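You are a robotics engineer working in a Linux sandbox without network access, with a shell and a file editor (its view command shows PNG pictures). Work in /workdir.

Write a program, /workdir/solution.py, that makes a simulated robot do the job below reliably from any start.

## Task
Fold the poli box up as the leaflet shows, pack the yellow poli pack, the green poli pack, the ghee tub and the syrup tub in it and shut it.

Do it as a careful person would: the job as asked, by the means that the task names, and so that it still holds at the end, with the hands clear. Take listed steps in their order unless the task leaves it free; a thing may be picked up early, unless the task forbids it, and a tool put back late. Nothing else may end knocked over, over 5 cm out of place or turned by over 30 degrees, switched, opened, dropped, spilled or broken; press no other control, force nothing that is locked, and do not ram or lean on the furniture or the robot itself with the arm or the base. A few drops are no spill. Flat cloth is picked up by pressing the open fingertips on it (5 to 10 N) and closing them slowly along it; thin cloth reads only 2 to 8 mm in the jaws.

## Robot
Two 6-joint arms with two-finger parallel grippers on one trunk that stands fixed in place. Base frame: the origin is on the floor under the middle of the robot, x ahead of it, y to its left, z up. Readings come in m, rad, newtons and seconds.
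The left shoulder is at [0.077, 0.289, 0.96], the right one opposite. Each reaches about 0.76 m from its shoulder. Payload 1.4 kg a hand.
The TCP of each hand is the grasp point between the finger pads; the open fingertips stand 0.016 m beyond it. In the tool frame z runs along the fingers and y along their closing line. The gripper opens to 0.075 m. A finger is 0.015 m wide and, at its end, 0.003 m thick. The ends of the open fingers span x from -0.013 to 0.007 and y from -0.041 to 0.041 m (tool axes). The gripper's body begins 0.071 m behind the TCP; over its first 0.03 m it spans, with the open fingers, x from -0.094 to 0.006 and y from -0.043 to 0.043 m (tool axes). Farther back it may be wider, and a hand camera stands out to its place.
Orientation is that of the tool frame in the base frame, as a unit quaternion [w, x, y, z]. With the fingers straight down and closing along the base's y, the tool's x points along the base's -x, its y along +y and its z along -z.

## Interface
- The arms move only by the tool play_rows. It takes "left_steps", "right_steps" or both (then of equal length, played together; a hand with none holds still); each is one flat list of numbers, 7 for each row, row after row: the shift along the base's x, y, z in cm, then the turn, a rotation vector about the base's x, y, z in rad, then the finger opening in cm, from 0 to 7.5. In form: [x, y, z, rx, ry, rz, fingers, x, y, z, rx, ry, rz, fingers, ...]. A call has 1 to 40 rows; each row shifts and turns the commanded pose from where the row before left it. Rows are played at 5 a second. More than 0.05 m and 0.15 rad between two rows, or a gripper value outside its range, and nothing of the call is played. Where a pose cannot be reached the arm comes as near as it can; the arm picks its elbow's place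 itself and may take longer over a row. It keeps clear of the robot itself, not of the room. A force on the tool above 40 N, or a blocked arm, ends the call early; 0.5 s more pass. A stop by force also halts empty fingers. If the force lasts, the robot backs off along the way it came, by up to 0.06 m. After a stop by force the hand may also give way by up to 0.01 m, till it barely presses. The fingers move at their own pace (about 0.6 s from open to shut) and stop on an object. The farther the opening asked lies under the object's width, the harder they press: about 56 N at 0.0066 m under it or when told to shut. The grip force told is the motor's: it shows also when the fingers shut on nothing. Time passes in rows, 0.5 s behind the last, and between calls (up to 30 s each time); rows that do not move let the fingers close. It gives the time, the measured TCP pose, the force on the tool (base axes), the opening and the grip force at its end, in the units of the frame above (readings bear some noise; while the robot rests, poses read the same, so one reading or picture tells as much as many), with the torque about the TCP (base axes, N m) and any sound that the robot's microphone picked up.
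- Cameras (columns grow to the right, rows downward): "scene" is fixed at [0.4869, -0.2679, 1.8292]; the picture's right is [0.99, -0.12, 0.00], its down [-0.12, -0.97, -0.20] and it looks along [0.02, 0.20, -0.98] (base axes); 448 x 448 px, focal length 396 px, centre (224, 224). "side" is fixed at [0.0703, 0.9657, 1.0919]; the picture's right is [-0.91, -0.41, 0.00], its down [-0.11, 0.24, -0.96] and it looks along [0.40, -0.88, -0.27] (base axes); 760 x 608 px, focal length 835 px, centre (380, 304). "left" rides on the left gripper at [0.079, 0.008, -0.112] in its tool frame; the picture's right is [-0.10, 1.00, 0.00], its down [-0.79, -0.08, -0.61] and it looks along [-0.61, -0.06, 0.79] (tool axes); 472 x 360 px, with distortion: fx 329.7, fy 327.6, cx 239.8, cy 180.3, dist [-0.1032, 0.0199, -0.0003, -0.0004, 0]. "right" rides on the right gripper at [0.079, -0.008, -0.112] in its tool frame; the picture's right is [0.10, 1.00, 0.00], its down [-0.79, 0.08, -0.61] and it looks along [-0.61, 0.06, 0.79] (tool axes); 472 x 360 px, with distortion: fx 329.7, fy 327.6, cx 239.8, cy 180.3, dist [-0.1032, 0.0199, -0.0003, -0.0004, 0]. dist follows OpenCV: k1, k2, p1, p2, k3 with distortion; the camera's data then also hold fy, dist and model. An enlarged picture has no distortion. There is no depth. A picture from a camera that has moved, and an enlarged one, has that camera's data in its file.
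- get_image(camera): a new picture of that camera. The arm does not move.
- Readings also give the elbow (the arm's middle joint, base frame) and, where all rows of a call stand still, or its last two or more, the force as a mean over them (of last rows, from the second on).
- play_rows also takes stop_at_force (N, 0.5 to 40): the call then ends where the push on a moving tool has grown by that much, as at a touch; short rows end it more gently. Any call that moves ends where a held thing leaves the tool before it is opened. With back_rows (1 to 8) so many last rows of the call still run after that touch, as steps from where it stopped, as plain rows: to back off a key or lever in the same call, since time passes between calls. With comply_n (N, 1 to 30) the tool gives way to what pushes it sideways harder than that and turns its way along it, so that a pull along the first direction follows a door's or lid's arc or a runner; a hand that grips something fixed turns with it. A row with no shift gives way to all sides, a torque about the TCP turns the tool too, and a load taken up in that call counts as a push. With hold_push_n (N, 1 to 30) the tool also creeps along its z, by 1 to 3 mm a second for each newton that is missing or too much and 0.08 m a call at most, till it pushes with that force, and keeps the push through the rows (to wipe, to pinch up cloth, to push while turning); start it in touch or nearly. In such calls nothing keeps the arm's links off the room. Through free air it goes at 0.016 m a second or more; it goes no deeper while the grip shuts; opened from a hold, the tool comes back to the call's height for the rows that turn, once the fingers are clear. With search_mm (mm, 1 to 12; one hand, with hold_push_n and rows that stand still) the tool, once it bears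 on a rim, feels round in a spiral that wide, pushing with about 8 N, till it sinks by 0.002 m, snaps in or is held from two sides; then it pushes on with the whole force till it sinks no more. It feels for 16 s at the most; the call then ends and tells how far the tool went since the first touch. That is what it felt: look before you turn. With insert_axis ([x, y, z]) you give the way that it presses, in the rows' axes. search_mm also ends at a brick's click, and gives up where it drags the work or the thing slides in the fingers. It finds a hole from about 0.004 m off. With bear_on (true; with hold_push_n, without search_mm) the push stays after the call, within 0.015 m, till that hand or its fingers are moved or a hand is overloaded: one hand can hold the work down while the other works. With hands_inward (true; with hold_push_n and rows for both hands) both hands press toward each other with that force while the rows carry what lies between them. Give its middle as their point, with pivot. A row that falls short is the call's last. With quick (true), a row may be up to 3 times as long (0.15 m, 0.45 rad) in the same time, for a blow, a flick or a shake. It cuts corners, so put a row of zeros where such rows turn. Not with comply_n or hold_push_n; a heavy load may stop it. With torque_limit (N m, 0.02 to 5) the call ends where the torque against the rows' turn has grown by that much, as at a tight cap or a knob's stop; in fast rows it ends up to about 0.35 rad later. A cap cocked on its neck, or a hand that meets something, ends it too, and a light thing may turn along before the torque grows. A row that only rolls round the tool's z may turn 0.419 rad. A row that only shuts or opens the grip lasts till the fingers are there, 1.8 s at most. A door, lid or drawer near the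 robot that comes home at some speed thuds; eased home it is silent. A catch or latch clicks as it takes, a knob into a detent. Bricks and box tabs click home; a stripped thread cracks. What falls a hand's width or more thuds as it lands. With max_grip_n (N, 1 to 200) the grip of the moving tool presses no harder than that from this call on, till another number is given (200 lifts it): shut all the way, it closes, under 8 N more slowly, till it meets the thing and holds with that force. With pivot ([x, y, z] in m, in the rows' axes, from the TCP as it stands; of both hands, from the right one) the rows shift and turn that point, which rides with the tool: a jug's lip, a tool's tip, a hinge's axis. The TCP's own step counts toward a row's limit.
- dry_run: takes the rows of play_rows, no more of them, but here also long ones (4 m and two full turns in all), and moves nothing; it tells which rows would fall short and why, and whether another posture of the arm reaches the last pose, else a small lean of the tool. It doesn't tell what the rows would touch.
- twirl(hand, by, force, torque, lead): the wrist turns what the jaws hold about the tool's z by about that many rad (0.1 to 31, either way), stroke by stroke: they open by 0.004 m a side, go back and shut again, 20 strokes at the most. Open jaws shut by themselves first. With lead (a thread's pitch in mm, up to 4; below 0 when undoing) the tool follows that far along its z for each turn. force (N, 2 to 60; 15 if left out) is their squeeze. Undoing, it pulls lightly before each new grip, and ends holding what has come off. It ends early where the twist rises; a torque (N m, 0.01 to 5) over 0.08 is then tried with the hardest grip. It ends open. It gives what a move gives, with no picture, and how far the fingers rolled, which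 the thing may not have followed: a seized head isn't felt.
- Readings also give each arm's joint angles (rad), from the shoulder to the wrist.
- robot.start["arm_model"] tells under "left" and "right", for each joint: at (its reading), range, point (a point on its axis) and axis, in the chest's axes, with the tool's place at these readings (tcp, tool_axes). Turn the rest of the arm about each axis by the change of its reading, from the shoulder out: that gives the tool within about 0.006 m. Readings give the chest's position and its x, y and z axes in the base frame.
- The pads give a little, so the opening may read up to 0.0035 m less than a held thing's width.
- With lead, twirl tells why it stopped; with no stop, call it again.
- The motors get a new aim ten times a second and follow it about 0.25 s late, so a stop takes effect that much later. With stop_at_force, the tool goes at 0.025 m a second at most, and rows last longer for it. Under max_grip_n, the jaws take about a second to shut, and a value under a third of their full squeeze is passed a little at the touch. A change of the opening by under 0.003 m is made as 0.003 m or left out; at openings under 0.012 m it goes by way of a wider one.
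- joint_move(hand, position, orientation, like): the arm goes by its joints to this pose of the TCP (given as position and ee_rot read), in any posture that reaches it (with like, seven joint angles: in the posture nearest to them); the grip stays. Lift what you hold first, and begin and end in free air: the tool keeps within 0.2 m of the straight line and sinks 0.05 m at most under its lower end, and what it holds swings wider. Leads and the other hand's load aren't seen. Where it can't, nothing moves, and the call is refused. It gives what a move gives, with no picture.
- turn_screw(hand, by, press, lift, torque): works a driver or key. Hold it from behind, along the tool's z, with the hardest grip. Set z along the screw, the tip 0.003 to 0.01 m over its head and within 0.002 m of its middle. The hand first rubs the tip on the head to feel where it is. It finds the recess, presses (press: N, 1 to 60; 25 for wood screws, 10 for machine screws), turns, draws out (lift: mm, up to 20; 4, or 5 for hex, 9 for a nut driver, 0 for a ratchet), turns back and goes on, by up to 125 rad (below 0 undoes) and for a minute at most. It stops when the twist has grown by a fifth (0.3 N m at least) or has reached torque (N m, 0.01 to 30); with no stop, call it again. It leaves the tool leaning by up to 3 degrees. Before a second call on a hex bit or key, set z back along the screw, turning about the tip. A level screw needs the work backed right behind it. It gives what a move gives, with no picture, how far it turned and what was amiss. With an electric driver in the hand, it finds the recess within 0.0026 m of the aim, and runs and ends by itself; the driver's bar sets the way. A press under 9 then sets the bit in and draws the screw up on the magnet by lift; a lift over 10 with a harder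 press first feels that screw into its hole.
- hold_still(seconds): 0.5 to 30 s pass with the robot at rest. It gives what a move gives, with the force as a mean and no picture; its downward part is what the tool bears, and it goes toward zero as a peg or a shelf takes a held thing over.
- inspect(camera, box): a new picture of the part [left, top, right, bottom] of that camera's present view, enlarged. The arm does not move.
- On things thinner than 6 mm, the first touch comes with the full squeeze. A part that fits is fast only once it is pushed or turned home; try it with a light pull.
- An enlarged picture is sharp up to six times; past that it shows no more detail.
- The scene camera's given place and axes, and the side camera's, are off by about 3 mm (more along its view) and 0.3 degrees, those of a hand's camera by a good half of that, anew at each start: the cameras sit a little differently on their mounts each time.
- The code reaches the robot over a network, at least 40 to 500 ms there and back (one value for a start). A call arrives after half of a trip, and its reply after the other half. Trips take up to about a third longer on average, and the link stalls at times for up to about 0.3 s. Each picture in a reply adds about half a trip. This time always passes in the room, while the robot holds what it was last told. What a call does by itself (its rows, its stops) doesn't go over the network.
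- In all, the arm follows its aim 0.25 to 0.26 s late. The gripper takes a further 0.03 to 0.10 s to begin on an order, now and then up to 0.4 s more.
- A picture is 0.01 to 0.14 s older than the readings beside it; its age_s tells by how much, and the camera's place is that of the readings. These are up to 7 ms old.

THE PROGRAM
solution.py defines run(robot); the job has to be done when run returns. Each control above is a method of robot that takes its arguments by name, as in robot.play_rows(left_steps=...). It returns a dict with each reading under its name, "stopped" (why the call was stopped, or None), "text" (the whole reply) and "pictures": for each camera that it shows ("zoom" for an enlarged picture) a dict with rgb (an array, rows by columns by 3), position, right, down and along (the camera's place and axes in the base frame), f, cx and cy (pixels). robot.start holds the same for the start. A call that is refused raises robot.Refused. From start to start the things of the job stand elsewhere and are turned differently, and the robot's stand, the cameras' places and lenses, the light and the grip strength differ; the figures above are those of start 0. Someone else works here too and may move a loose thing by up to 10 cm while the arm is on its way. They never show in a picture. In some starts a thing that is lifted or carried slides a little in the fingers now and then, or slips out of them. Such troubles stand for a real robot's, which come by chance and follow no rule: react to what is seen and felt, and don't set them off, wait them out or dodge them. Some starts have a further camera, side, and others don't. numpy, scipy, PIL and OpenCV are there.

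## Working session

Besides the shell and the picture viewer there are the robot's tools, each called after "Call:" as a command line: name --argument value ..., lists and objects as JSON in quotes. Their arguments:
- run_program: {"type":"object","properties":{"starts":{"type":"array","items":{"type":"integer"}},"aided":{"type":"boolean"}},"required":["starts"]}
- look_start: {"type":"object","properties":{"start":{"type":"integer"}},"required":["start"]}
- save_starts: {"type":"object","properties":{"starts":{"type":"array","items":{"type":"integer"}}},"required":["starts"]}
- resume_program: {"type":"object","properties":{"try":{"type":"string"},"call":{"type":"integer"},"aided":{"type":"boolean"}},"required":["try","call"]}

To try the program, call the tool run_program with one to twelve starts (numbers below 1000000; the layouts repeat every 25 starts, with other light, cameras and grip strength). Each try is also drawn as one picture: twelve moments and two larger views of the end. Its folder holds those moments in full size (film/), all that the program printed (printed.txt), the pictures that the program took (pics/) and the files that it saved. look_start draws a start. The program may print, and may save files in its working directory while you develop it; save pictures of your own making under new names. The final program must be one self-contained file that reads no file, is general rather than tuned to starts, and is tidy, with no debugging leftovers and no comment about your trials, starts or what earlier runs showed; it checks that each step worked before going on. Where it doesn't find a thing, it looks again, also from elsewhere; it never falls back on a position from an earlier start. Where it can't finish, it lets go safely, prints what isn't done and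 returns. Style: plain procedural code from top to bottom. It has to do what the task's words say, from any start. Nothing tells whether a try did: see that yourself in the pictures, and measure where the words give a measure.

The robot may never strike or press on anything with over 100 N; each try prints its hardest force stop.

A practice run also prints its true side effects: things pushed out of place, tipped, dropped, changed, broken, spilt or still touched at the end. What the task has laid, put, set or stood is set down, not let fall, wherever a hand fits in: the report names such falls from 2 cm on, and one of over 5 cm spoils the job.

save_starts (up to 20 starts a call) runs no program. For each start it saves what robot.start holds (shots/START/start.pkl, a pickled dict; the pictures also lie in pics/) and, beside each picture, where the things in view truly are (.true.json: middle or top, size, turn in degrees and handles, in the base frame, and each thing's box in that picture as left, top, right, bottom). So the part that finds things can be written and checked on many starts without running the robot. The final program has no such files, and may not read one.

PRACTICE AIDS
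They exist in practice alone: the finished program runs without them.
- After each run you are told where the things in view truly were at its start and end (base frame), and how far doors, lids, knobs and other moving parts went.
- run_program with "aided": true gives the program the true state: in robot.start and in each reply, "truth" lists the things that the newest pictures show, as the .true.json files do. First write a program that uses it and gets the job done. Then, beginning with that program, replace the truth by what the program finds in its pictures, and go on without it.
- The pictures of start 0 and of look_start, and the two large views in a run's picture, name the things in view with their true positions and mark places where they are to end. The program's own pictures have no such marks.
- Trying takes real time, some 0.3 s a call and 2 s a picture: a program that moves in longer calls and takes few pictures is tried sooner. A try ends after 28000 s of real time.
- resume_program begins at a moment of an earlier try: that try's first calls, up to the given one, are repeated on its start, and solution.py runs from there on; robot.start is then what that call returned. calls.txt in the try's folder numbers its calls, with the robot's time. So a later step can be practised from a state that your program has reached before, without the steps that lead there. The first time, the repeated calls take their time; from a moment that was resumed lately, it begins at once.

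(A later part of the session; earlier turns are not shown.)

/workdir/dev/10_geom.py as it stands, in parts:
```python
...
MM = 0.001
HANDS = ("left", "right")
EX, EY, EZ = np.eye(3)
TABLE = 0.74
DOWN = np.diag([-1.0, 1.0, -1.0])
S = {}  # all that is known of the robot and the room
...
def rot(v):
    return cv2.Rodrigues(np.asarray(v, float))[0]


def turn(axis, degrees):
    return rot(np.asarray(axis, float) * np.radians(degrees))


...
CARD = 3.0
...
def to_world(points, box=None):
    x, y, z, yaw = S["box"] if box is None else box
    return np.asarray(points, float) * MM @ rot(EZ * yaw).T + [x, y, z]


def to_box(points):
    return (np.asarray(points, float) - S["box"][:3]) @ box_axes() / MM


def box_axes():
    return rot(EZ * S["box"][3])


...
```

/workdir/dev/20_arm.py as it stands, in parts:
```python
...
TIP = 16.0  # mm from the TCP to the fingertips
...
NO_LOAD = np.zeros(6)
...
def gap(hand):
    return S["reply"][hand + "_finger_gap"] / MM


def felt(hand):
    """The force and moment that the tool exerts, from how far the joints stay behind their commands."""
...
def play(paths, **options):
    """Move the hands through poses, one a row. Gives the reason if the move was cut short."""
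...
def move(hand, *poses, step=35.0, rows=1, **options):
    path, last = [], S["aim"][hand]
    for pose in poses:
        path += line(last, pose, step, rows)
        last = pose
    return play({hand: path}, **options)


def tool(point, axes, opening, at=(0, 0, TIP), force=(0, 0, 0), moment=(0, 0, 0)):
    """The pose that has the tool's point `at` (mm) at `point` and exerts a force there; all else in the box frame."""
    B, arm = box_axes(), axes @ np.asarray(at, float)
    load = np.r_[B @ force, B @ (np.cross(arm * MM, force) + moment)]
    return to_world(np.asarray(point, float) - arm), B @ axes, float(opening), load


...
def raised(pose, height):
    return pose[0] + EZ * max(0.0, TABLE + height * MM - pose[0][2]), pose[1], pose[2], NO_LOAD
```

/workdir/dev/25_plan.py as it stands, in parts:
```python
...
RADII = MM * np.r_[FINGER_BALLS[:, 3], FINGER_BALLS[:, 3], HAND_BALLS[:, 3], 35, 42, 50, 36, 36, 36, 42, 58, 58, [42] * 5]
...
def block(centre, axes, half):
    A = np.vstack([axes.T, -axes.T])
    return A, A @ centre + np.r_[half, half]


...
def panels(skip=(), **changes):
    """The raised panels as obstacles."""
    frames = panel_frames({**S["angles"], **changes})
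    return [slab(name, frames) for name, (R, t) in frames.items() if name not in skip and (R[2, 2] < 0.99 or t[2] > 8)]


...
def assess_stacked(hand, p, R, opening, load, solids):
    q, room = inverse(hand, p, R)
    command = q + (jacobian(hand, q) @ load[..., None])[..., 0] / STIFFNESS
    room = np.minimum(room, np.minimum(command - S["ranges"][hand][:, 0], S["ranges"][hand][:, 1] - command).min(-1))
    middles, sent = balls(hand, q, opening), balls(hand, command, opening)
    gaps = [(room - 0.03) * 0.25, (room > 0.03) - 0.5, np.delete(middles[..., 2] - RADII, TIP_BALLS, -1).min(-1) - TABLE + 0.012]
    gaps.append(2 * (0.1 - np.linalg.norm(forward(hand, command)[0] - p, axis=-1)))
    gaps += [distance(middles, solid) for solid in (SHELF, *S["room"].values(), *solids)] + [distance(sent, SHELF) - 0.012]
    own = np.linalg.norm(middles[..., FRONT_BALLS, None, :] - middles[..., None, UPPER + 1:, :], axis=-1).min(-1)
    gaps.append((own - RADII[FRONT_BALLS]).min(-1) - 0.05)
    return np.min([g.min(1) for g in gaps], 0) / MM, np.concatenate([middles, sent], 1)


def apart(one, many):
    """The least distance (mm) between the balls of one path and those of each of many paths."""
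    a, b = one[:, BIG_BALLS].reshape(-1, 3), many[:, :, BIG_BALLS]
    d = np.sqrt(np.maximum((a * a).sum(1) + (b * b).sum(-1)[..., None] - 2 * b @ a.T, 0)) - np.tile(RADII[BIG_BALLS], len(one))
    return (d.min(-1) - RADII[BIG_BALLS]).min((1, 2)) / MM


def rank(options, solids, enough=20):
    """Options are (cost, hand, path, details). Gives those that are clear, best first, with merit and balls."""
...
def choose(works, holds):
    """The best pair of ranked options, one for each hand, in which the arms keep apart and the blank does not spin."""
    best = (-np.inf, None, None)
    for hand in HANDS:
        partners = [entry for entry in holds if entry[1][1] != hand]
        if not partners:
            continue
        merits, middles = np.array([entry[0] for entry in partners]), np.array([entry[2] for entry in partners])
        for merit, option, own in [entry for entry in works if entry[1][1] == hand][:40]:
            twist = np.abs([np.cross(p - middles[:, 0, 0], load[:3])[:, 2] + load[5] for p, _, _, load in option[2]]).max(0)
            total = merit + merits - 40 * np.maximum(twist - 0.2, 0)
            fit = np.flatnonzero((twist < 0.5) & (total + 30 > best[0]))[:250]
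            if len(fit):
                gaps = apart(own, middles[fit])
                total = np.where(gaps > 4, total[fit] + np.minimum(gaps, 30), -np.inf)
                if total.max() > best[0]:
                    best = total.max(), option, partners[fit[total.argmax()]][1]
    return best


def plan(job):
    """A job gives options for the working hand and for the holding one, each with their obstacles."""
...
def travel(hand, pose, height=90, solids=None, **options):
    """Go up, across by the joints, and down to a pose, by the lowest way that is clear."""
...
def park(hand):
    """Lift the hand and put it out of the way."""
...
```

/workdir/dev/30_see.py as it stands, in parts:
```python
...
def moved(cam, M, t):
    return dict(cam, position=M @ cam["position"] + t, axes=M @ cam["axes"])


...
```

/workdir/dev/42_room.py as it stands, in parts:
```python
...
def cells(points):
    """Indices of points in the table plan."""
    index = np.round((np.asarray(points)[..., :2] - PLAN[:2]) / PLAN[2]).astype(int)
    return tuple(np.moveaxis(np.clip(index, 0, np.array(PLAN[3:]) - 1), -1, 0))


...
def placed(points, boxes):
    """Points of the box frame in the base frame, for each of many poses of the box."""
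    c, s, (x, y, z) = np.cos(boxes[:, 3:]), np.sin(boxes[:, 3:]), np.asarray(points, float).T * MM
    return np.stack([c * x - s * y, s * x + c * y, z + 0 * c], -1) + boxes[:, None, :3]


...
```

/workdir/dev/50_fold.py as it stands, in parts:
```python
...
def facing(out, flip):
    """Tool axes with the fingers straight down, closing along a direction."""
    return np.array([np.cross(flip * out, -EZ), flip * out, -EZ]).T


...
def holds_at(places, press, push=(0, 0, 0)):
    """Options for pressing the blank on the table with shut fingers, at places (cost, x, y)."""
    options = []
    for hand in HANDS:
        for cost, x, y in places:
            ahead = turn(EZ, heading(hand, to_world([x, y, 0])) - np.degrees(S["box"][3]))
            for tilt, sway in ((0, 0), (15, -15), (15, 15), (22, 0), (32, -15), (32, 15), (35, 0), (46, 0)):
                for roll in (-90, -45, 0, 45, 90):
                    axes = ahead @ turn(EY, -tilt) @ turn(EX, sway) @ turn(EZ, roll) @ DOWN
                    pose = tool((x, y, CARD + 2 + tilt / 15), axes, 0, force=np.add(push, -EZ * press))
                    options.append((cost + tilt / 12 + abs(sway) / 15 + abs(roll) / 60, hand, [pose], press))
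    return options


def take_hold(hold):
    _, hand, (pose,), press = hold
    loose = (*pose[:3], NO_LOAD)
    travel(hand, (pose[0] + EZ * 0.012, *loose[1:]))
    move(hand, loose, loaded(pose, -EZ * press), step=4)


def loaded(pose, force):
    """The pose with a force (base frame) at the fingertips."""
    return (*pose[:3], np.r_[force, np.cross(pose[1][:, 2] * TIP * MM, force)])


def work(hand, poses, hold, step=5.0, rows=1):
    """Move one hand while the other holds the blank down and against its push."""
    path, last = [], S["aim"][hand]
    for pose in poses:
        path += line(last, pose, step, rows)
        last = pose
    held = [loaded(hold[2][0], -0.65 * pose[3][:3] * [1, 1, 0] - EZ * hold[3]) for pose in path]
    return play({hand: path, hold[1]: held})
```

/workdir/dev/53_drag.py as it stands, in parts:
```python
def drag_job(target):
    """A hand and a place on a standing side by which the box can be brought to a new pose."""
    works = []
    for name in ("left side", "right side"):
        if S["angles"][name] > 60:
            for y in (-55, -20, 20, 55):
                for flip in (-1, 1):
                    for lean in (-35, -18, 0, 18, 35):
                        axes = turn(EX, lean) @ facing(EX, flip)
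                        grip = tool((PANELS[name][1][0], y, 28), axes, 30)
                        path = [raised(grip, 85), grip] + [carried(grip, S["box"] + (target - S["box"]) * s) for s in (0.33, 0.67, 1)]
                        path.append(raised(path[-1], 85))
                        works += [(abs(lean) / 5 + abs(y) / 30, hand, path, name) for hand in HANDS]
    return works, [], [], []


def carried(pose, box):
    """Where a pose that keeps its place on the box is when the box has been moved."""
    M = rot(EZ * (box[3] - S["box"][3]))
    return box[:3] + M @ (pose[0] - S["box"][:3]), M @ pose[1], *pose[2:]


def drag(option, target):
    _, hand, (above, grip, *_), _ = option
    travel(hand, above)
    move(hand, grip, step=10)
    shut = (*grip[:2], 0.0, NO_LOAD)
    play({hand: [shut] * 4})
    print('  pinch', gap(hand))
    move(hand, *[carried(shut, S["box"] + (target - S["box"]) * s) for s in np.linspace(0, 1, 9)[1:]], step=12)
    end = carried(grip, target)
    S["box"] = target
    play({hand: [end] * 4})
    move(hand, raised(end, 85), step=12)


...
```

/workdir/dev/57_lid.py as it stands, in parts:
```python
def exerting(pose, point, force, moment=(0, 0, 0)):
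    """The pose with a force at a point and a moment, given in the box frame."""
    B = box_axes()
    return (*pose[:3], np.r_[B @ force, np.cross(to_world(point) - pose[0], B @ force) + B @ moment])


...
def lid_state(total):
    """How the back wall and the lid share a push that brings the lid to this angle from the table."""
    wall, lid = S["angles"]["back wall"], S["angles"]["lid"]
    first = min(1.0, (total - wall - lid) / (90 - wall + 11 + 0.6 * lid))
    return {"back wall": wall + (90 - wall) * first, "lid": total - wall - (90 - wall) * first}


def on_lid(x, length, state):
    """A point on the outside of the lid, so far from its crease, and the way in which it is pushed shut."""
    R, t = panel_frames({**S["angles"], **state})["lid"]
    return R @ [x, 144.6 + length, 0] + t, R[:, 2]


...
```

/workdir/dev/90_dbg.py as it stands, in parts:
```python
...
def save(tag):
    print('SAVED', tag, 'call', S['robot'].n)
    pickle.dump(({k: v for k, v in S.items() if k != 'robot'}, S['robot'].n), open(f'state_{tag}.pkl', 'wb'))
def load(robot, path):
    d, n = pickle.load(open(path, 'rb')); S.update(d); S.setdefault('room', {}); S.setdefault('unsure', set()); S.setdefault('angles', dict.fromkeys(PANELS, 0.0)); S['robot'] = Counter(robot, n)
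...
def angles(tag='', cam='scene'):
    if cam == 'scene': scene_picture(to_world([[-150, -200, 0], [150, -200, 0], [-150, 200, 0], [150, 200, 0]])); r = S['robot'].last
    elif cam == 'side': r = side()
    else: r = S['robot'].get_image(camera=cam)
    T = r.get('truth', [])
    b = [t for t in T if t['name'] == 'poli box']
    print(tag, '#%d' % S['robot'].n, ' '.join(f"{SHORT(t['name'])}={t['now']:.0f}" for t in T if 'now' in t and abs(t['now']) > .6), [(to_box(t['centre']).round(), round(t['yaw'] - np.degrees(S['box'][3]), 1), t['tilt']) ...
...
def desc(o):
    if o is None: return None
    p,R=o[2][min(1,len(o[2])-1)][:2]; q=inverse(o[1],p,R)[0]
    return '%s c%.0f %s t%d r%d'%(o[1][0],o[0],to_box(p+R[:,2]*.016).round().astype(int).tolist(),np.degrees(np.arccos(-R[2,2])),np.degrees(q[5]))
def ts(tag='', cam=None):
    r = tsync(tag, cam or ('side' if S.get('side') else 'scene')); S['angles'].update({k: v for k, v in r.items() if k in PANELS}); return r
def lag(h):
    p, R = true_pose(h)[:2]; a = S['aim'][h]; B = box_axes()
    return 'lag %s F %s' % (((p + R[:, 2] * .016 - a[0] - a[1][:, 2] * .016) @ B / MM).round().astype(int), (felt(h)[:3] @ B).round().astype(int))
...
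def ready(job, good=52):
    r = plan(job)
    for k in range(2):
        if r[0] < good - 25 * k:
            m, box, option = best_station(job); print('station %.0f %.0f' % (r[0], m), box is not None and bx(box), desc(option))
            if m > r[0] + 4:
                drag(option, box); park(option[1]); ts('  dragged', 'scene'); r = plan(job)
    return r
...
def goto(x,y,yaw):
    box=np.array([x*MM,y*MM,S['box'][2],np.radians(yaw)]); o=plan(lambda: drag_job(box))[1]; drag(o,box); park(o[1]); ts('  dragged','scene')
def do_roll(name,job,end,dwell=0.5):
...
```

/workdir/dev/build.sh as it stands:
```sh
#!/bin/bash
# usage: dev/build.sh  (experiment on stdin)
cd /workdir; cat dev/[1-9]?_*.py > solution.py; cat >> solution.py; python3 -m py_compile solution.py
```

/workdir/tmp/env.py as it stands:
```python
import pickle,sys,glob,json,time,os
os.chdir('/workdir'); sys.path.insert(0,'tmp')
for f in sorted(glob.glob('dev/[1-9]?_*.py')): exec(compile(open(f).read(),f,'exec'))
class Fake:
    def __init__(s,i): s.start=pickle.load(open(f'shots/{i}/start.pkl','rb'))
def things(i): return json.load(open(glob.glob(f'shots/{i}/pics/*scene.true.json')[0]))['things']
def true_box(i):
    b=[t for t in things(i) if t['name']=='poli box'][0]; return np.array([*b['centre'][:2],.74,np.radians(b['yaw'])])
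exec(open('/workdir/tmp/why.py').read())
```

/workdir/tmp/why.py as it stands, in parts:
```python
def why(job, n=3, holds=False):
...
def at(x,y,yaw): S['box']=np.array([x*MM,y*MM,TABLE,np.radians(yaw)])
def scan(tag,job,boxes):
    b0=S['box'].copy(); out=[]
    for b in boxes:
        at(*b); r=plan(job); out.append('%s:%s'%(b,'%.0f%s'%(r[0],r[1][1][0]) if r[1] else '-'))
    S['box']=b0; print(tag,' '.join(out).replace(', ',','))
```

View /workdir/tmp/a.png

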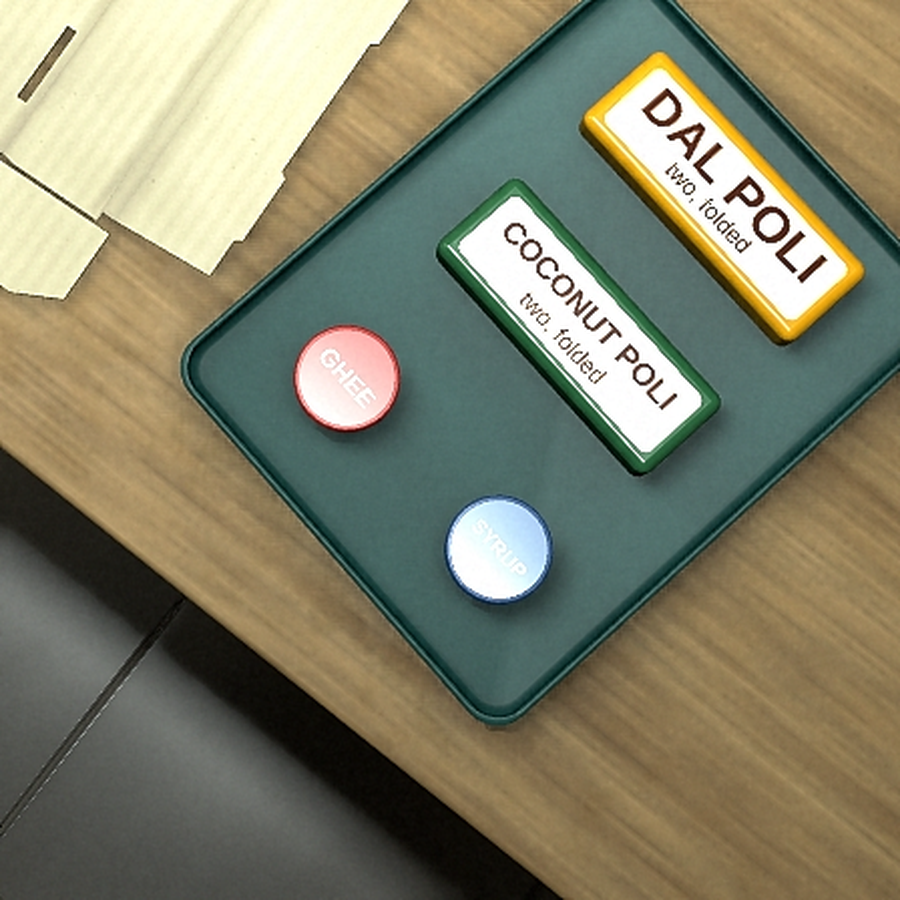

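```bash
cd /workdir && cat > dev/60_pack.py <<'E'


# ---------------------------------------------------------------- packing

PACK, TUB, TRAY = np.array([62.5, 23, 13]), np.array([21, 21, 15.5]), np.array([130, 100, 6])  # half sizes
# in the order of packing: half size and place in the box
GOODS = {"yellow poli pack": (PACK, (0, -46)), "green poli pack": (PACK, (0, 10)),
         "ghee tub": (TUB, (-36, 60)), "syrup tub": (TUB, (36, 60))}
GRIP_HEIGHT = 10.0  # of the fingertips above the bottom of what they hold
TILTS = (-25, -14, 0, 14, 28)


def on_thing(thing, point, axes, opening):
    """The pose with the fingertips at a point, given in the frame of a thing."""
    M = rot(EZ * thing[3])
    return thing[:3] + M @ (point - axes[:, 2] * TIP) * MM, M @ axes, float(opening), NO_LOAD


def solid(thing, half):
    return block(thing[:3] + EZ * half[2] * MM, rot(EZ * thing[3]), half * MM)


def pick_options(name):
    half, options = GOODS[name][0], []
    for tilt in TILTS:
        for yaw, sway in [(y, s) for y in (0, 180) for s in (-9, 0, 9)] if half is PACK else [(y, 0) for y in range(0, 360, 30)]:
            axes = turn(EZ, yaw) @ turn(EX, sway) @ turn(EY, tilt) @ DOWN
            grip = on_thing(S["goods"][name], EZ * GRIP_HEIGHT, axes, 2 * half[1] + 20)
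            options += [(abs(tilt) / 4 + abs(sway), hand, [raised(grip, 95), grip], tilt) for hand in HANDS]
    return options


def goal(name, quarter):
    """Where a thing is to lie, with the rows in the box turned by so many right angles."""
    return np.r_[to_world(turn(EZ, 90 * quarter) @ [*GOODS[name][1], CARD]), S["box"][3] + quarter * np.pi / 2]


def place_options(name):
    half, options = GOODS[name][0], []
    for tilt in TILTS:
        for quarter in S["quarters"]:
            for yaw in (0, 180) if half is PACK else (90, 270):
                axes = turn(EZ, yaw) @ turn(EY, max(tilt, -18)) @ DOWN
                grip = on_thing(goal(name, quarter), EZ * GRIP_HEIGHT, axes, 2 * half[1] + 7)
                options += [(0, hand, [raised(grip, 95), grip], (tilt, quarter)) for hand in HANDS]
    return options


def pack_plan(name):
    """The merit of the best way to take a thing and lay it in the box, and the two options."""
    tray = S["room"].pop("tray")
    others = [solid(thing, GOODS[k][0]) for k, thing in S["goods"].items() if k != name]
    picks, places = rank(pick_options(name), panels() + others, 10), rank(place_options(name), panels(), 4)
    S["room"]["tray"] = tray
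    pairs = [(a[0] + b[0], a[1], b[1]) for a in picks for b in places if a[1][1] == b[1][1] and a[1][3] == b[1][3][0]]
    return max(pairs, key=lambda pair: pair[0], default=(-np.inf, None, None))


def rim_options(target):
    """A hand and a place on the tray's rim by which it can be brought to a new pose."""
    tray, options = S["tray"], []
    rim = [(x * 128, y, 90) for x in (-1, 1) for y in (-70, 0, 70)] + [(x, y * 98, 0) for y in (-1, 1) for x in (-100, -45, 45, 100)]
    for x, y, yaw in rim:
        inside = placed([(x, y, 10)], tray[None])[0, 0]
        if all((A @ inside - b).max() > 0.016 for A, b in (solid(v, GOODS[k][0]) for k, v in S["goods"].items())):
            for flip in (0, 180):
                for tilt, sway in [(t, 0) for t in (-42, -28, -14, 0, 20)] + [(0, -12), (0, 12), (-20, -12), (-20, 12)]:
                    grip = on_thing(tray, np.array([x, y, 5]), turn(EZ, yaw + flip) @ turn(EX, sway) @ turn(EY, tilt) @ DOWN, 22)
                    path = [raised(grip, 70), grip] + [carried(grip, tray, tray + (target - tray) * s) for s in (0.5, 1)]
                    options += [(abs(tilt) / 6 + abs(sway) / 2, hand, path + [raised(path[-1], 70)], None) for hand in HANDS]
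    return options


def set_tray(pose):
    S["tray"], S["room"]["tray"] = pose, solid(pose, TRAY + [0, 0, 14])
E
cat > dev/65_shut.py <<'E'


# ---------------------------------------------------------------- shutting

def shut_stroke(x, flip, lean, side):
    """The open fingers straddle the lid's end: the rear one draws the lid down, the front one tucks the flap in."""
    rest = S["angles"]["back wall"] + S["angles"]["lid"]

    def pose(total, length, pitch, off=0.0, down=0.0, tuck=0.0):
        point, normal = on_lid(x, length, lid_state(total))
        axes = turn(EX, pitch) @ turn(EY, side) @ facing(EY, flip)
        tip = point - normal * (off + 1.5)
        held = tool(tip, axes, 75, (0, flip * 39, TIP), normal * down)
        return (*held[:3], held[3] + exerting(held, tip - 78 * flip * axes[:, 1], np.cross(EX, -normal) * -tuck)[3])

    draw = []
    for total in np.linspace(rest, 160, 8):
        pitch = np.interp(total, (rest, 160), (lean, -2))
        overhang = np.radians(max(0.0, pitch + 90 - total))
        draw.append(pose(total, np.interp(total, (110, 160), (183 - 24 * np.cos(overhang), 150)), pitch, 24 * np.sin(overhang), 0.5))
    start = (draw[0][0] + box_axes()[:, 1] * 0.035, *draw[0][1:])
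    tuck = [pose(160, 129, -2, down=2), pose(160, 116, 0, down=2, tuck=7), pose(160, 104, 2, down=2, tuck=11), pose(165, 104, 7, down=2, tuck=11),
            pose(170, 104, 12, down=2, tuck=11)]
    press = [pose(171, 112, 10, down=3), pose(171, 132, 2, down=4), pose(176, 132, 0, down=8), pose(180, 132, 0, down=12)]
    return [start] + draw, tuck, press


def backing_options():
    options = []
    for x in (-30, 0, 30):
        for lean in (10, 22, 34):
            for side in (-25, 0, 25):
                for roll in range(0, 360, 45):
                    axes = turn(EX, -lean) @ turn(EY, side) @ turn(EZ, roll) @ DOWN
                    options += [(abs(lean - 22) / 6 + abs(side) / 8, hand, [tool((x, 103, 34), axes, 0, force=-EY * 10)], 0) for hand in HANDS]
    return options


def shut_job():
    works = []
    for x in (-30, 0, 30):
        for flip in (-1, 1):
            for lean in (0, 18, 35):
                for side in (-20, 0, 20):
                    draw, tuck, press = strokes = shut_stroke(x, flip, lean, side)
                    works += [(lean / 6 + abs(side) / 2 + abs(x) / 15, hand, [draw[0], draw[3], draw[5], *tuck[::2], press[-1]], strokes) for hand in HANDS]
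    rest = S["angles"]["back wall"] + S["angles"]["lid"]
    return works, [], backing_options(), [], *[lid_state(a) for a in np.linspace(rest, 180, 5)]
E
python3 - <<'E'
p='/workdir/dev/53_drag.py'; s=open(p).read()
s=s.replace('[carried(grip, S["box"] + (target - S["box"]) * s) for s','[carried(grip, S["box"], S["box"] + (target - S["box"]) * s) for s')
s=s.replace('''def carried(pose, box):
    """Where a pose that keeps its place on the box is when the box has been moved."""
    M = rot(EZ * (box[3] - S["box"][3]))
    return box[:3] + M @ (pose[0] - S["box"][:3]), M @ pose[1], *pose[2:]


def drag(option, target):
    _, hand, (above, grip, *_), _ = option
    travel(hand, above)
    move(hand, grip, step=10)
    shut = (*grip[:2], 0.0, NO_LOAD)
    play({hand: [shut] * 4})
    print('  pinch', gap(hand))
    move(hand, *[carried(shut, S["box"] + (target - S["box"]) * s) for s in np.linspace(0, 1, 9)[1:]], step=12)
    end = carried(grip, target)
    S["box"] = target
    play({hand: [end] * 4})
    move(hand, raised(end, 85), step=12)
''','''def carried(pose, start, end):
    """Where a pose that keeps its place on a thing is when the thing has been moved."""
    M = rot(EZ * (end[3] - start[3]))
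    return end[:3] + M @ (pose[0] - start[:3]), M @ pose[1], *pose[2:]


def drag(option, start, target, weight=0.0):
    _, hand, (above, grip, *_), _ = option
    travel(hand, above)
    move(hand, grip, step=10)
    shut = (*grip[:2], 0.0, NO_LOAD)
    play({hand: [shut] * 4})
    print('  pinch', gap(hand))
    move(hand, *[carried(shut, start, start + (target - start) * s) for s in np.linspace(0, 1, 9)[1:]], step=12)
    end = carried(grip, start, target)
    play({hand: [end] * 4})
    move(hand, raised(end, 85), step=12)
''')
open(p,'w').write(s)
p='/workdir/dev/90_dbg.py'; s=open(p).read()
s=s.replace("drag(option, box); park","drag(option, S['box'], box); S['box']=box; park").replace("drag(o,box); park","drag(o,S['box'],box); S['box']=box; park")
s+='''def goods_truth():
    r=S['robot'].get_image(camera='scene'); S.setdefault('goods',{}); T=[t for t in r['truth'] if t['name'] in('poli pack','ghee tub','syrup tub')]
    for t in T:
        v=np.r_[t['centre'],np.radians(t['yaw'])]+S['toff']*[1,1,0,1]; v[2]-=t['size'][2]/2; n=t['name']
        if n=='poli pack':
            n=min(('yellow poli pack','green poli pack'),key=lambda k: np.linalg.norm(S['goods'][k][:2]-v[:2]) if k in S['goods'] else (0 if k[0]=='y' else .001)+(.2 if 'yellow poli pack' in S['goods'] else 0))
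        S['goods'][n]=v
    print('  goods',{k[:2]:(to_box(v[:3]).round().tolist(),round(np.degrees(v[3]-S['box'][3]))) for k,v in S['goods'].items()},[t.get('tilt') for t in T])
def do_pack(name):
    m,pick,place=pack_plan(name); print(name,m,desc(pick),desc(place),pick[3],place[3]); h=pick[1]; S['quarters']=[place[3][1]]
    above,grip=pick[2]; travel(h,above); f0=felt(h); move(h,grip,step=8); play({h:[(*grip[:2],0.,NO_LOAD)]*7},max_grip_n=12); print('  gap %.1f grip %.1f'%(gap(h),S['reply'][h+'_finger_force']))
    move(h,(*above[:2],0.,NO_LOAD),step=10); print('  gap %.1f'%gap(h),lag(h),felt(h)[:3],f0[:3])
    above,grip=place[2]; travel(h,(*above[:2],0.,NO_LOAD),110); move(h,(*grip[:2],0.,NO_LOAD),step=6); print('  down',lag(h))
    play({h:[grip]*3},max_grip_n=200); move(h,above,step=8); S['goods'][name]=goal(name,place[3][1]); park(h); goods_truth()
def tray_to(x,y,yaw):
    t=np.array([x*MM,y*MM,TABLE,np.radians(yaw)]); b=S['room'].pop('tray'); r=rank(rim_options(t),panels()); print('tray',r[0][0],desc(r[0][1])); S['room']['tray']=b
    drag(r[0][1],S['tray'],t); set_tray(t); park(r[0][1][1])
    for k,v in S['goods'].items(): pass
'''
open(p,'w').write(s)
E
cat > /tmp/t.py <<'E'
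exec(open('/workdir/tmp/env.py').read())
load(None,'/workdir/runs/064_start0/state_flap.pkl')
print(S['toff'],S['tray'])
set_tray(np.array([.608,-.147,TABLE,np.radians(35)]))
S['goods']={n:np.array([x*MM,y*MM,.744,np.radians(-55)]) for n,(x,y) in zip(GOODS,[(678,-99),(612,-145),(516,-156),(568,-230)])}
for t in ((380,20,95),(370,50,20)):
    b=np.array([t[0]*MM,t[1]*MM,S['box'][2],np.radians(t[2])]); r=plan(lambda: drag_job(b)); print(r[0],desc(r[1])); S['box']=b
S['quarters']=range(4)
scan('shut',shut_job,[(370,50,20),(370,50,0),(350,50,35),(400,80,20),(340,80,10)])
why(shut_job); why(shut_job,holds=True)
for tr in ((608,-147,35),(530,-150,35),(520,-160,5),(520,-150,65),(510,-150,45)):
    t=np.array([tr[0]*MM,tr[1]*MM,TABLE,np.radians(tr[2])]); t0=S['tray']; g0=dict(S['goods'])
    b=S['room'].pop('tray'); r=rank(rim_options(t),panels()); S['room']['tray']=b
    M=rot(EZ*(t[3]-t0[3])); S['goods']={k:np.r_[t[:3]+M@(v[:3]-t0[:3]),v[3]+t[3]-t0[3]] for k,v in g0.items()}; set_tray(t)
    print(tr,r and desc(r[0][1]),S['top'][cells(placed([(a*130,b*100,0) for a in(-1,1) for b in(-1,1)]+[(0,0,0)],t[None]))], [(round(m) if p else m,p and (p[1][0],p[3],q[3][1])) for m,p,q in map(pack_plan,GOODS)])
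    S['goods']=g0; set_tray(t0)
E
python3 /tmp/t.py
```

```text
[-0.  -0.   0.7 -0. ] (array([ 0.6, -0.1,  0.7]), array([[ 0.8, -0.6,  0. ],
       [ 0.6,  0.8,  0. ],
       [ 0. ,  0. ,  1. ]]), array([0.1, 0.1]))
69.33333333333333 r c1 [-92, 20, 28] t0 r-43
69.33333333333333 l c1 [92, -20, 28] t0 r31
shut (370,50,20):- (370,50,0):- (350,50,35):- (400,80,20):- (340,80,10):-
 room [26.] [('shelf', 26), ('tray', 72), ('leaflet', 118)]
   l c12 [30, 101, 202] t20 r46 [(22, 'offset', 4), (40, 'joint', 5), (45, 'shelf', 0)] [41, 40, 81, 50, 108, 59]
   l c15 [30, 107, 194] t23 r48 [(22, 'offset', 4), (29, 'shelf', 0), (40, 'joint', 5)] [41, 40, 81, 50, 108, 59]
   l c10 [0, 101, 202] t20 r50 [(19, 'shelf', 4), (21, 'offset', 4), (43, 'joint', 5)] [44, 38, 85, 50, 109, 63]
 room [26.] [('shelf', 26), ('tray', 72), ('leaflet', 118)]
   l c2 [30, 103, 34] t10 r-2 [(57, 'table', 0), (65, 'offset', 0), (72, 'shelf', 0)] [22, 30, 113, 31, 83, -3]
   l c2 [30, 103, 34] t10 r36 [(55, 'table', 0), (69, 'shelf', 0), (77, 'offset', 0)] [16, 29, 115, 30, 82, 37]
   l c0 [30, 103, 34] t21 r-46 [(55, 'table', 0), (60, 'offset', 0), (100, 'shelf', 0)] [22, 21, 127, 17, 74, -46]
(608, -147, 35) r c0 [51, -367, 6] t0 r53 [[ 38.2  70.  211.7 326.7 184.6]] [(-inf, None), (0, ('r', 14, 1)), (14, ('r', 0, 1)), (14, ('r', 0, 2))]
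(530, -150, 35) r c0 [51, -367, 6] t0 r53 [[  0.   12.7 235.5 269.4 125.6]] [(-5, ('r', 14, 3)), (14, ('r', 0, 0)), (14, ('r', 0, 1)), (14, ('r', 0, 2))]
(520, -160, 5) r c0 [51, -367, 6] t0 r53 [[  0.   74.3 146.4 274.3 108.7]] [(-1, ('r', 0, 1)), (14, ('r', 0, 0)), (14, ('r', 0, 1)), (14, ('r', 0, 2))]
(520, -150, 65) r c0 [51, -367, 6] t0 r53 [[ 29.7   0.  275.8 203.6 116.7]] [(8, ('r', -25, 1)), (10, ('r', -14, 0)), (14, ('r', 0, 1)), (14, ('r', 0, 2))]
(510, -150, 45) r c0 [51, -367, 6] t0 r53 [[  0.    0.  241.8 239.7 110.3]] [(3, ('r', 14, 3)), (14, ('r', 0, 0)), (14, ('r', 0, 1)), (14, ('r', 0, 2))]
```

```bash
cd /workdir && cat > /tmp/t.py <<'E'
exec(open('/workdir/tmp/env.py').read())
load(None,'/workdir/runs/064_start0/state_flap.pkl')
set_tray(np.array([.608,-.147,TABLE,np.radians(35)]))
def only(job,h):
    def f():
        J=list(job()); J[0]=[o for o in J[0] if o[1]==h]; return J
    return f
for b in ((370,50,20),(370,-20,20),(400,20,50)):
    at(*b); print(b); why(only(shut_job,'right'))
    J=shut_job(); W=rank(J[0],[]); H=rank(J[2],[])
    for h in HANDS:
        w=[e for e in W if e[1][1]==h]; hh=[e for e in H if e[1][1]!=h]
        if w and hh: print(h,len(w),len(hh),max(apart(e[2],np.array([k[2] for k in hh])).max() for e in w[:20]))
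E
python3 /tmp/t.py
```

```text
(370, 50, 20)
 room [26.] [('shelf', 26), ('tray', 72), ('leaflet', 118)]
   r c16 [0, 115, 187] t31 r40 [(13, 'shelf', 0), (42, 'joint', 0), (68, 'tray', 6)] [64, 58, 49, 34, 81, 53]
   r c18 [-30, 115, 187] t31 r42 [(6, 'shelf', 4), (74, 'tray', 6), (75, 'table', 6)] [46, 29, 100, 32, 97, 25]
   r c5 [-30, 107, 194] t12 r-138 [(-500, 'joint', 0), (9, 'shelf', 0), (75, 'tray', 6)] [71, 71, 14, 81, 79, -128]
left 6 10 -17.014473102344024
right 2 125 1.0331842210688225
(370, -20, 20)
 room [13.4] [('shelf', 26), ('tray', 14), ('leaflet', 175)]
   r c8 [-30, 115, 187] t24 r28 [(28, 'tray', 6), (43, 'shelf', 0), (68, 'joint', 2)] [32, 39, 92, 49, 90, 12]
   r c13 [0, 107, 194] t23 r33 [(26, 'tray', 6), (31, 'shelf', 0), (62, 'joint', 0)] [33, 28, 111, 22, 94, 12]
   r c6 [0, 115, 187] t24 r26 [(20, 'joint', 0), (24, 'tray', 6), (44, 'shelf', 0)] [56, 61, 40, 56, 62, 41]
left 1 29 -57.30954998748064
right 8 124 14.297203814966547
(400, 20, 50)
 room [-2.6] [('shelf', -3), ('tray', 30), ('leaflet', 171)]
   r c12 [30, 101, 202] t20 r5 [(5, 'shelf', 0), (22, 'joint', 0), (40, 'tray', 6)] [71, 54, 41, 66, 97, 20]
   r c15 [30, 107, 194] t23 r5 [(3, 'shelf', 0), (40, 'tray', 6), (46, 'joint', 2)] [66, 46, 62, 48, 79, 22]
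   r c18 [30, 115, 187] t31 r6 [(1, 'shelf', 0), (40, 'tray', 6), (44, 'joint', 2)] [62, 43, 74, 33, 63, 26]
right 3 103 -5.008264641132707
```

```bash
cd /workdir && python3 - <<'E'
p='/workdir/dev/25_plan.py'; s=open(p).read()
s=s.replace("    return np.min([g.min(1) for g in gaps], 0) / MM, np.concatenate([middles, sent], 1)","    return np.min([g.min(1) for g in gaps], 0) / MM, np.stack([middles, sent], 2).reshape(len(p), -1, len(RADII), 3)")
s=s.replace("gaps = apart(own, middles[fit])","gaps = apart(own[2 * partners[0][1][3][2]:], middles[fit])")
open(p,'w').write(s)
p='/workdir/dev/50_fold.py'; s=open(p).read()
s=s.replace("hand, [pose], press))","hand, [pose], (press, 0.65, 0)))").replace("_, hand, (pose,), press = hold","_, hand, (pose,), (press, *_) = hold")
s=s.replace("loaded(hold[2][0], -0.65 * pose[3][:3] * [1, 1, 0] - EZ * hold[3])","loaded(hold[2][0], -hold[3][1] * pose[3][:3] * [1, 1, 0] - EZ * hold[3][0])")
open(p,'w').write(s)
p='/workdir/dev/65_shut.py'; s=open(p).read()
s=s.replace("force=-EY * 10)], 0)","force=-EY * 10)], (0, 1, 3))")
open(p,'w').write(s)
E
cat > /tmp/t.py <<'E'
exec(open('/workdir/tmp/env.py').read())
load(None,'/workdir/runs/064_start0/state_flap.pkl')
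set_tray(np.array([.608,-.147,TABLE,np.radians(35)]))
scan('shut',shut_job,[(370,50,20),(370,50,0),(350,50,35),(400,80,20),(340,80,10),(370,0,10),(390,10,20),(400,20,30),(400,50,10)])
at(390,10,20); m,w,h=plan(shut_job); print(desc(w),desc(h))
for p in sum(w[3],[]):
    print(to_box(p[0]+p[1]@[0,39*np.sign(p[1][:,1]@box_axes()[:,1]),16]*MM).round(),to_box(p[0]+p[1]@[0,-39*np.sign(p[1][:,1]@box_axes()[:,1]),16]*MM).round(),p[3][:3]@box_axes(),p[3][3:]@box_axes())
E
python3 /tmp/t.py
```

```text
shut (370,50,20):45r (370,50,0):16l (350,50,35):- (400,80,20):36r (340,80,10):- (370,0,10):51r (390,10,20):53r (400,20,30):55r (400,50,10):42r
r c15 [-30, 107, 194] t23 r35 l c2 [-30, 103, 34] t34 r86
[-30. 285. 156.] [-30. 211. 132.] [-0.  -0.4  0.3] [ 0. -0. -0.]
[-30. 250. 156.] [-30. 176. 132.] [-0.  -0.4  0.3] [ 0. -0. -0.]
[-30. 201. 186.] [-30. 125. 165.] [ 0.  -0.5  0.2] [ 0. -0. -0.]
[-30. 145. 202.] [-30.  69. 185.] [-0.  -0.5  0. ] [-0. -0. -0.]
[-30.  88. 204.] [-30.  11. 192.] [-0.  -0.5 -0.1] [-0.  0. -0.]
[-30.  39. 194.] [-30. -38. 185.] [ 0.  -0.5 -0.2] [-0.  0. -0.]
[-30.  -1. 171.] [-30. -79. 166.] [ 0.  -0.4 -0.3] [-0.  0. -0.]
[-30. -27. 140.] [ -30. -105.  139.] [-0.  -0.3 -0.4] [-0.  0. -0.]
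[-30. -43. 104.] [ -30. -121.  106.] [ 0.  -0.2 -0.5] [-0.  0. -0.]
[-30. -24.  97.] [ -30. -102.   99.] [ 0.  -0.7 -1.9] [-0.1  0.  -0. ]
[-30. -11.  92.] [-30. -89.  92.] [-0.   5.9 -4.3] [0.1 0.  0. ]
[-30.  -0.  88.] [-30. -78.  85.] [-0.   9.7 -5.6] [0.2 0.  0.1]
[-30.  -3.  79.] [-30. -81.  70.] [-0.  10.1 -4.8] [0.2 0.  0.1]
[-30.  -5.  71.] [-30. -82.  54.] [-0.  10.5 -3.9] [0.2 0.  0.1]
[-30. -14.  70.] [-30. -90.  57.] [ 0.  -0.5 -3. ] [-0.1  0.  -0. ]
[-30. -33.  73.] [ -30. -111.   70.] [-0.  -0.6 -4. ] [-0.2  0.  -0. ]
[-30. -35.  62.] [ -30. -113.   62.] [-0.  -0.6 -8. ] [-0.3  0.  -0. ]
[-30. -36.  53.] [ -30. -114.   53.] [ -0.  -0. -12.] [-0.5  0.1 -0. ]
```

```bash
cd /workdir && python3 - <<'E'
p='/workdir/dev/65_shut.py'; s=open(p).read()
a=s.index("def backing_options"); b=s.index("def shut_job")
s=s[:a]+'''def backing_options():
    options = []
    for x in (-30, 0, 30):
        for lean in (0, 8, 16):
            for side in (-25, 0, 25):
                for roll in (-30, 0, 30, 150, 180, 210):
                    axes = turn(EX, -lean) @ turn(EY, side) @ turn(EZ, roll) @ DOWN
                    pose = tool((x, 103, 38), axes, 0, force=-EY * 10)
                    options += [(max(0, lean - 8) + abs(side) / 8 + (roll % 180 > 0), hand, [pose], (0, 1, 3)) for hand in HANDS]
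    return options


'''+s[b:]
open(p,'w').write(s)
E
cat > /tmp/t.py <<'E'
exec(open('/workdir/tmp/env.py').read())
load(None,'/workdir/runs/064_start0/state_flap.pkl')
set_tray(np.array([.608,-.147,TABLE,np.radians(35)]))
scan('shut',shut_job,[(370,50,20),(370,50,0),(350,50,35),(400,80,20),(340,80,10),(370,0,10),(390,10,20),(400,20,30),(400,50,10),(420,20,40),(400,0,0)])
E
python3 /tmp/t.py
cat > /tmp/e.py <<'E'
def run(robot):
    load(robot,'/workdir/runs/064_start0/state_flap.pkl'); set_tray(np.array([.608,-.147,TABLE,np.radians(35)])); S['quarters']=range(4)
    goto(380,20,95); goto(370,70,20); goods_truth()
    t0=S['tray']; tray_to(520,-150,65); goods_truth(); save('tray')
    for n in GOODS: do_pack(n)
    ts('packed'); tray_to(608,-147,35); save('packed')
E
dev/build.sh < /tmp/e.py
```

```text
shut (370,50,20):38r (370,50,0):16l (350,50,35):- (400,80,20):29r (340,80,10):- (370,0,10):41r (390,10,20):49r (400,20,30):47r (400,50,10):34r (420,20,40):44r (400,0,0):42r
```

Call:
resume_program --try "064_start0" --call 473 --aided true

```text
start 0: the program crashed; ended at 1507 s after 35 calls; force stops 0; side effects: none; picture: runs/066_start0/film.png
truly, at the start (base frame, m): poli box middle [0.373, 0.09, 0.741], turned 49.0 degrees; poli pack middle [0.678, -0.099, 0.757], turned -55.0 degrees; poli box inside top [0.372, 0.091, 0.743], turned 49.0 degrees; poli pack middle [0.612, -0.145, 0.757], turned -55.0 degrees; ghee tub middle [0.516, -0.156, 0.759], turned -55.0 degrees; syrup tub middle [0.568, -0.23, 0.759], turned -55.0 degrees; poli box back wall middle [0.282, 0.17, 0.741], turned to -0.0 degrees (shut 90.0, open 0.0); poli box left side middle [0.297, 0.003, 0.741], turned to 0.0 degrees (shut 90.0, open 0.0); poli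 box left back ear middle [0.207, 0.082, 0.741], turned to 0.0 degrees (shut 90.0, open 0.0); poli box right side middle [0.449, 0.178, 0.741], turned to 0.0 degrees (shut 90.0, open 0.0); poli box right back ear middle [0.358, 0.256, 0.741], turned to 0.0 degrees (shut 90.0, open 0.0); poli box front wall middle [0.464, 0.011, 0.741], turned to -0.0 degrees (shut 90.0, open 0.0); poli box left front ear middle [0.39, -0.077, 0.741], turned to -0.0 degrees (shut 90.0, open 0.0); poli box lid middle [0.195, 0.245, 0.741], turned to 0.0 degrees (shut 90.0, open 0.0); poli box wall top middle [0.485, -0.007, 0.741], turned to -0.0 degrees (shut 90.0, open 0.0); poli box left lid wing middle [0.123, 0.168, 0.741], turned to 0.0 degrees (shut 90.0, open 0.0)
truly, at the end (base frame, m): poli box middle [0.372, 0.065, 0.741], turned 21.0 degrees; poli pack middle [0.667, -0.118, 0.757], turned -56.0 degrees; poli box inside top [0.372, 0.066, 0.743], turned 21.0 degrees; poli pack middle [0.415, 0.083, 0.756], turned 110.0 degrees; ghee tub middle [0.505, -0.173, 0.759], turned -56.0 degrees; syrup tub middle [0.555, -0.247, 0.759], turned -56.0 degrees; poli box lid flap middle [0.285, 0.298, 0.929], turned to 50.8 degrees (shut 90.0, open 0.0); poli box left lid wing middle [0.226, 0.204, 0.854], turned to 87.5 degrees (shut 90.0, open 0.0); poli box lid middle [0.304, 0.247, 0.84], turned to 14.3 degrees (shut 90.0, open 0.0); poli box right lid wing middle [0.393, 0.267, 0.854], turned to 78.6 degrees (shut 90.0, open 0.0)
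truly, parts that move: poli box back wall turns from 90 (shut) to 0 (open) degrees: -0 at the start, -0 to 36.8 on the way, 35.7 at the end; poli box left side turns from 90 (shut) to 0 (open) degrees: 0 at the start, 0 to 90 on the way, 89.9 at the end; poli box left back ear turns from 90 (shut) to 0 (open) degrees: 0 at the start, 0 to 85.6 on the way, 85.4 at the end; poli box right side turns from 90 (shut) to 0 (open) degrees: 0 at the start, 0 to 89.6 on the way, 89.6 at the end; poli box right back ear turns from 90 (shut) to 0 (open) degrees: 0 at the start, 0 to 85.1 on the way, 85.1 at the end; poli box front wall turns from 90 (shut) to 0 (open) degrees: -0 at the start, -0 to 89.5 on the way, 89.5 at the end; poli box left front ear turns from 90 (shut) to 0 (open) degrees: -0 at the start, -0 to -0 on the way, -0 at the end; poli box lid turns from 90 (shut) to 0 (open) degrees: 0 at the start, 0 to 14.9 on the way, 14.3 at the end
  pinch 2.0
  dragged #481  ('moved', [3.0, 0.0, 1.0], 'tilt', 0)
  pinch 2.0
  dragged #489  ('moved', [0.0, -7.0, 1.0], 'tilt', 0)
  goods {'ye': ([151.0, -281.0, 5.0], -76), 'gh': ([57.0, -257.0, 5.0], -76), 'sy': ([80.0, -345.0, 5.0], -76)} [0, 0, 0, 0]
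tray 20.0 r c0 [43, -380, 6] t0 r53
  pinch 0.0
  goods {'ye': ([135.0, -293.0, 5.0], -77), 'gh': ([41.0, -270.0, 5.0], -77), 'sy': ([62.0, -356.0, 5.0], -77)} [0, 0, 0, 0]
SAVED tray call 498
yellow poli pack 5.0 r c9 [135, -293, 15] t8 r-105 r c0 [46, 0, 13] t0 r111 0 (0, 1)
  gap 47.9 grip 13.8
  gap 47.9 lag [-2  3 -7] F [-18   0  -2] [-16.9  -5.9  -1.8] [-22.   -7.6  -4.7]
  down lag [-1 -1  1] F [-10  -5  -1]
  goods {'ye': ([47.0, 2.0, 4.0], 89), 'gh': ([41.0, -270.0, 5.0], -77), 'sy': ([62.0, -356.0, 5.0], -77), 'gr': ([212.0, -275.0, 5.0], -77)} [0, 0, 0, 0]
Traceback (most recent call last):
  File "solution.py", line 1629, in run
    for n in GOODS: do_pack(n)
                    ~~~~~~~^^^
  File "solution.py", line 1616, in do_pack
    m,pick,place=pack_plan(name); print(name,m,desc(pick),desc(place),pick[3],place[3]); h=pick[1]; S['quarters']=[place[3][1]]
                                                                      ~~~~^^^
TypeError: 'NoneType' object is not subscriptable
```

```bash
cd /workdir && ls runs/066_start0/film; sed -n 489,499p runs/066_start0/calls.txt; python3 - <<'E'
exec(open('/workdir/tmp/env.py').read())
load(None,'/workdir/runs/064_start0/state_flap.pkl'); np.set_printoptions(precision=4)
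print(S['tray'],S['toff'],S['box'])
E
grep -h -A12 '"order tray"' shots/0/pics/*.true.json | head -30
```

```text
00_1388s.png
01_1388s.png
02_1439s.png
03_1439s.png
04_1439s.png
05_1463s.png
06_1463s.png
07_1506s.png
08_1506s.png
09_1506s.png
10_1507s.png
11_1507s.png
489 1438.8 s inspect
490 1439.4 s get_image
491 1446.2 s play_rows
492 1448.3 s play_rows
493 1450.2 s play_rows
494 1452.8 s play_rows
495 1454.8 s play_rows
496 1457.0 s play_rows
497 1463.0 s play_rows
498 1463.4 s get_image
499 1471.9 s play_rows
(array([ 0.6083, -0.1472,  0.74  ]), array([[ 0.8253, -0.5647,  0.    ],
       [ 0.5647,  0.8253,  0.    ],
       [ 0.    ,  0.    ,  1.    ]]), array([0.1277, 0.0974])) [-0.0019 -0.0018  0.7387 -0.0084] [ 0.3631 -0.0128  0.7387  2.9761]
```

View /workdir/runs/066_start0/film.png

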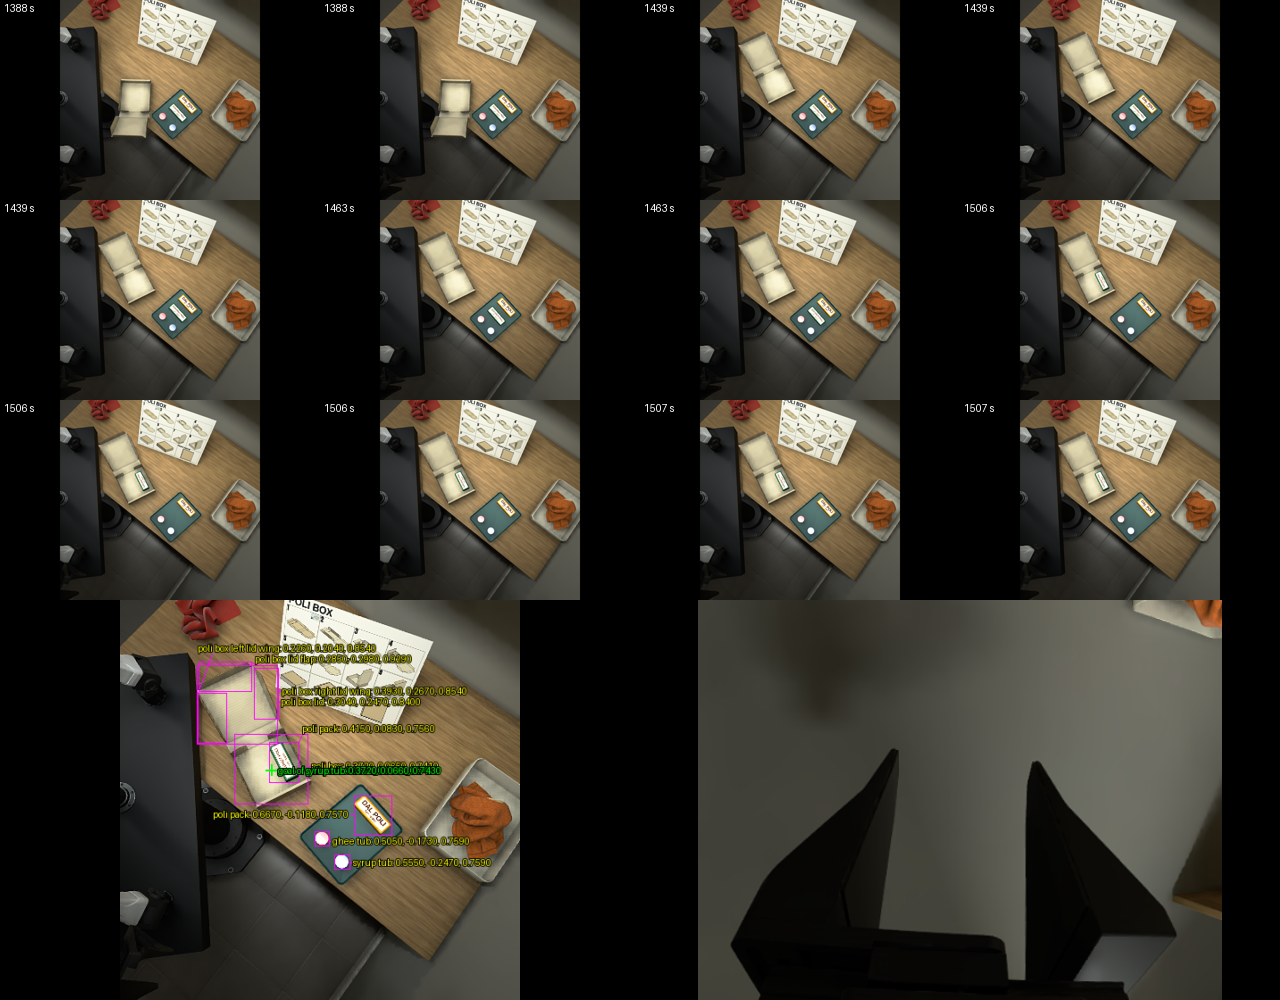

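```bash
cd /workdir && cat > /tmp/e.py <<'E'
def run(robot):
    st=robot.start; print(st['right_finger_gap'],st['right_position'],st['right_wrist_force'])
    load(robot,'/workdir/runs/066_start0/state_tray.pkl')
    side(tuple(to_box(np.array(st['right_position'])-EZ*.01)),0.1)
    S['robot'].inspect(camera='right',box=[170,120,310,260])
E
dev/build.sh < /tmp/e.py
```

```text
(no output)
```

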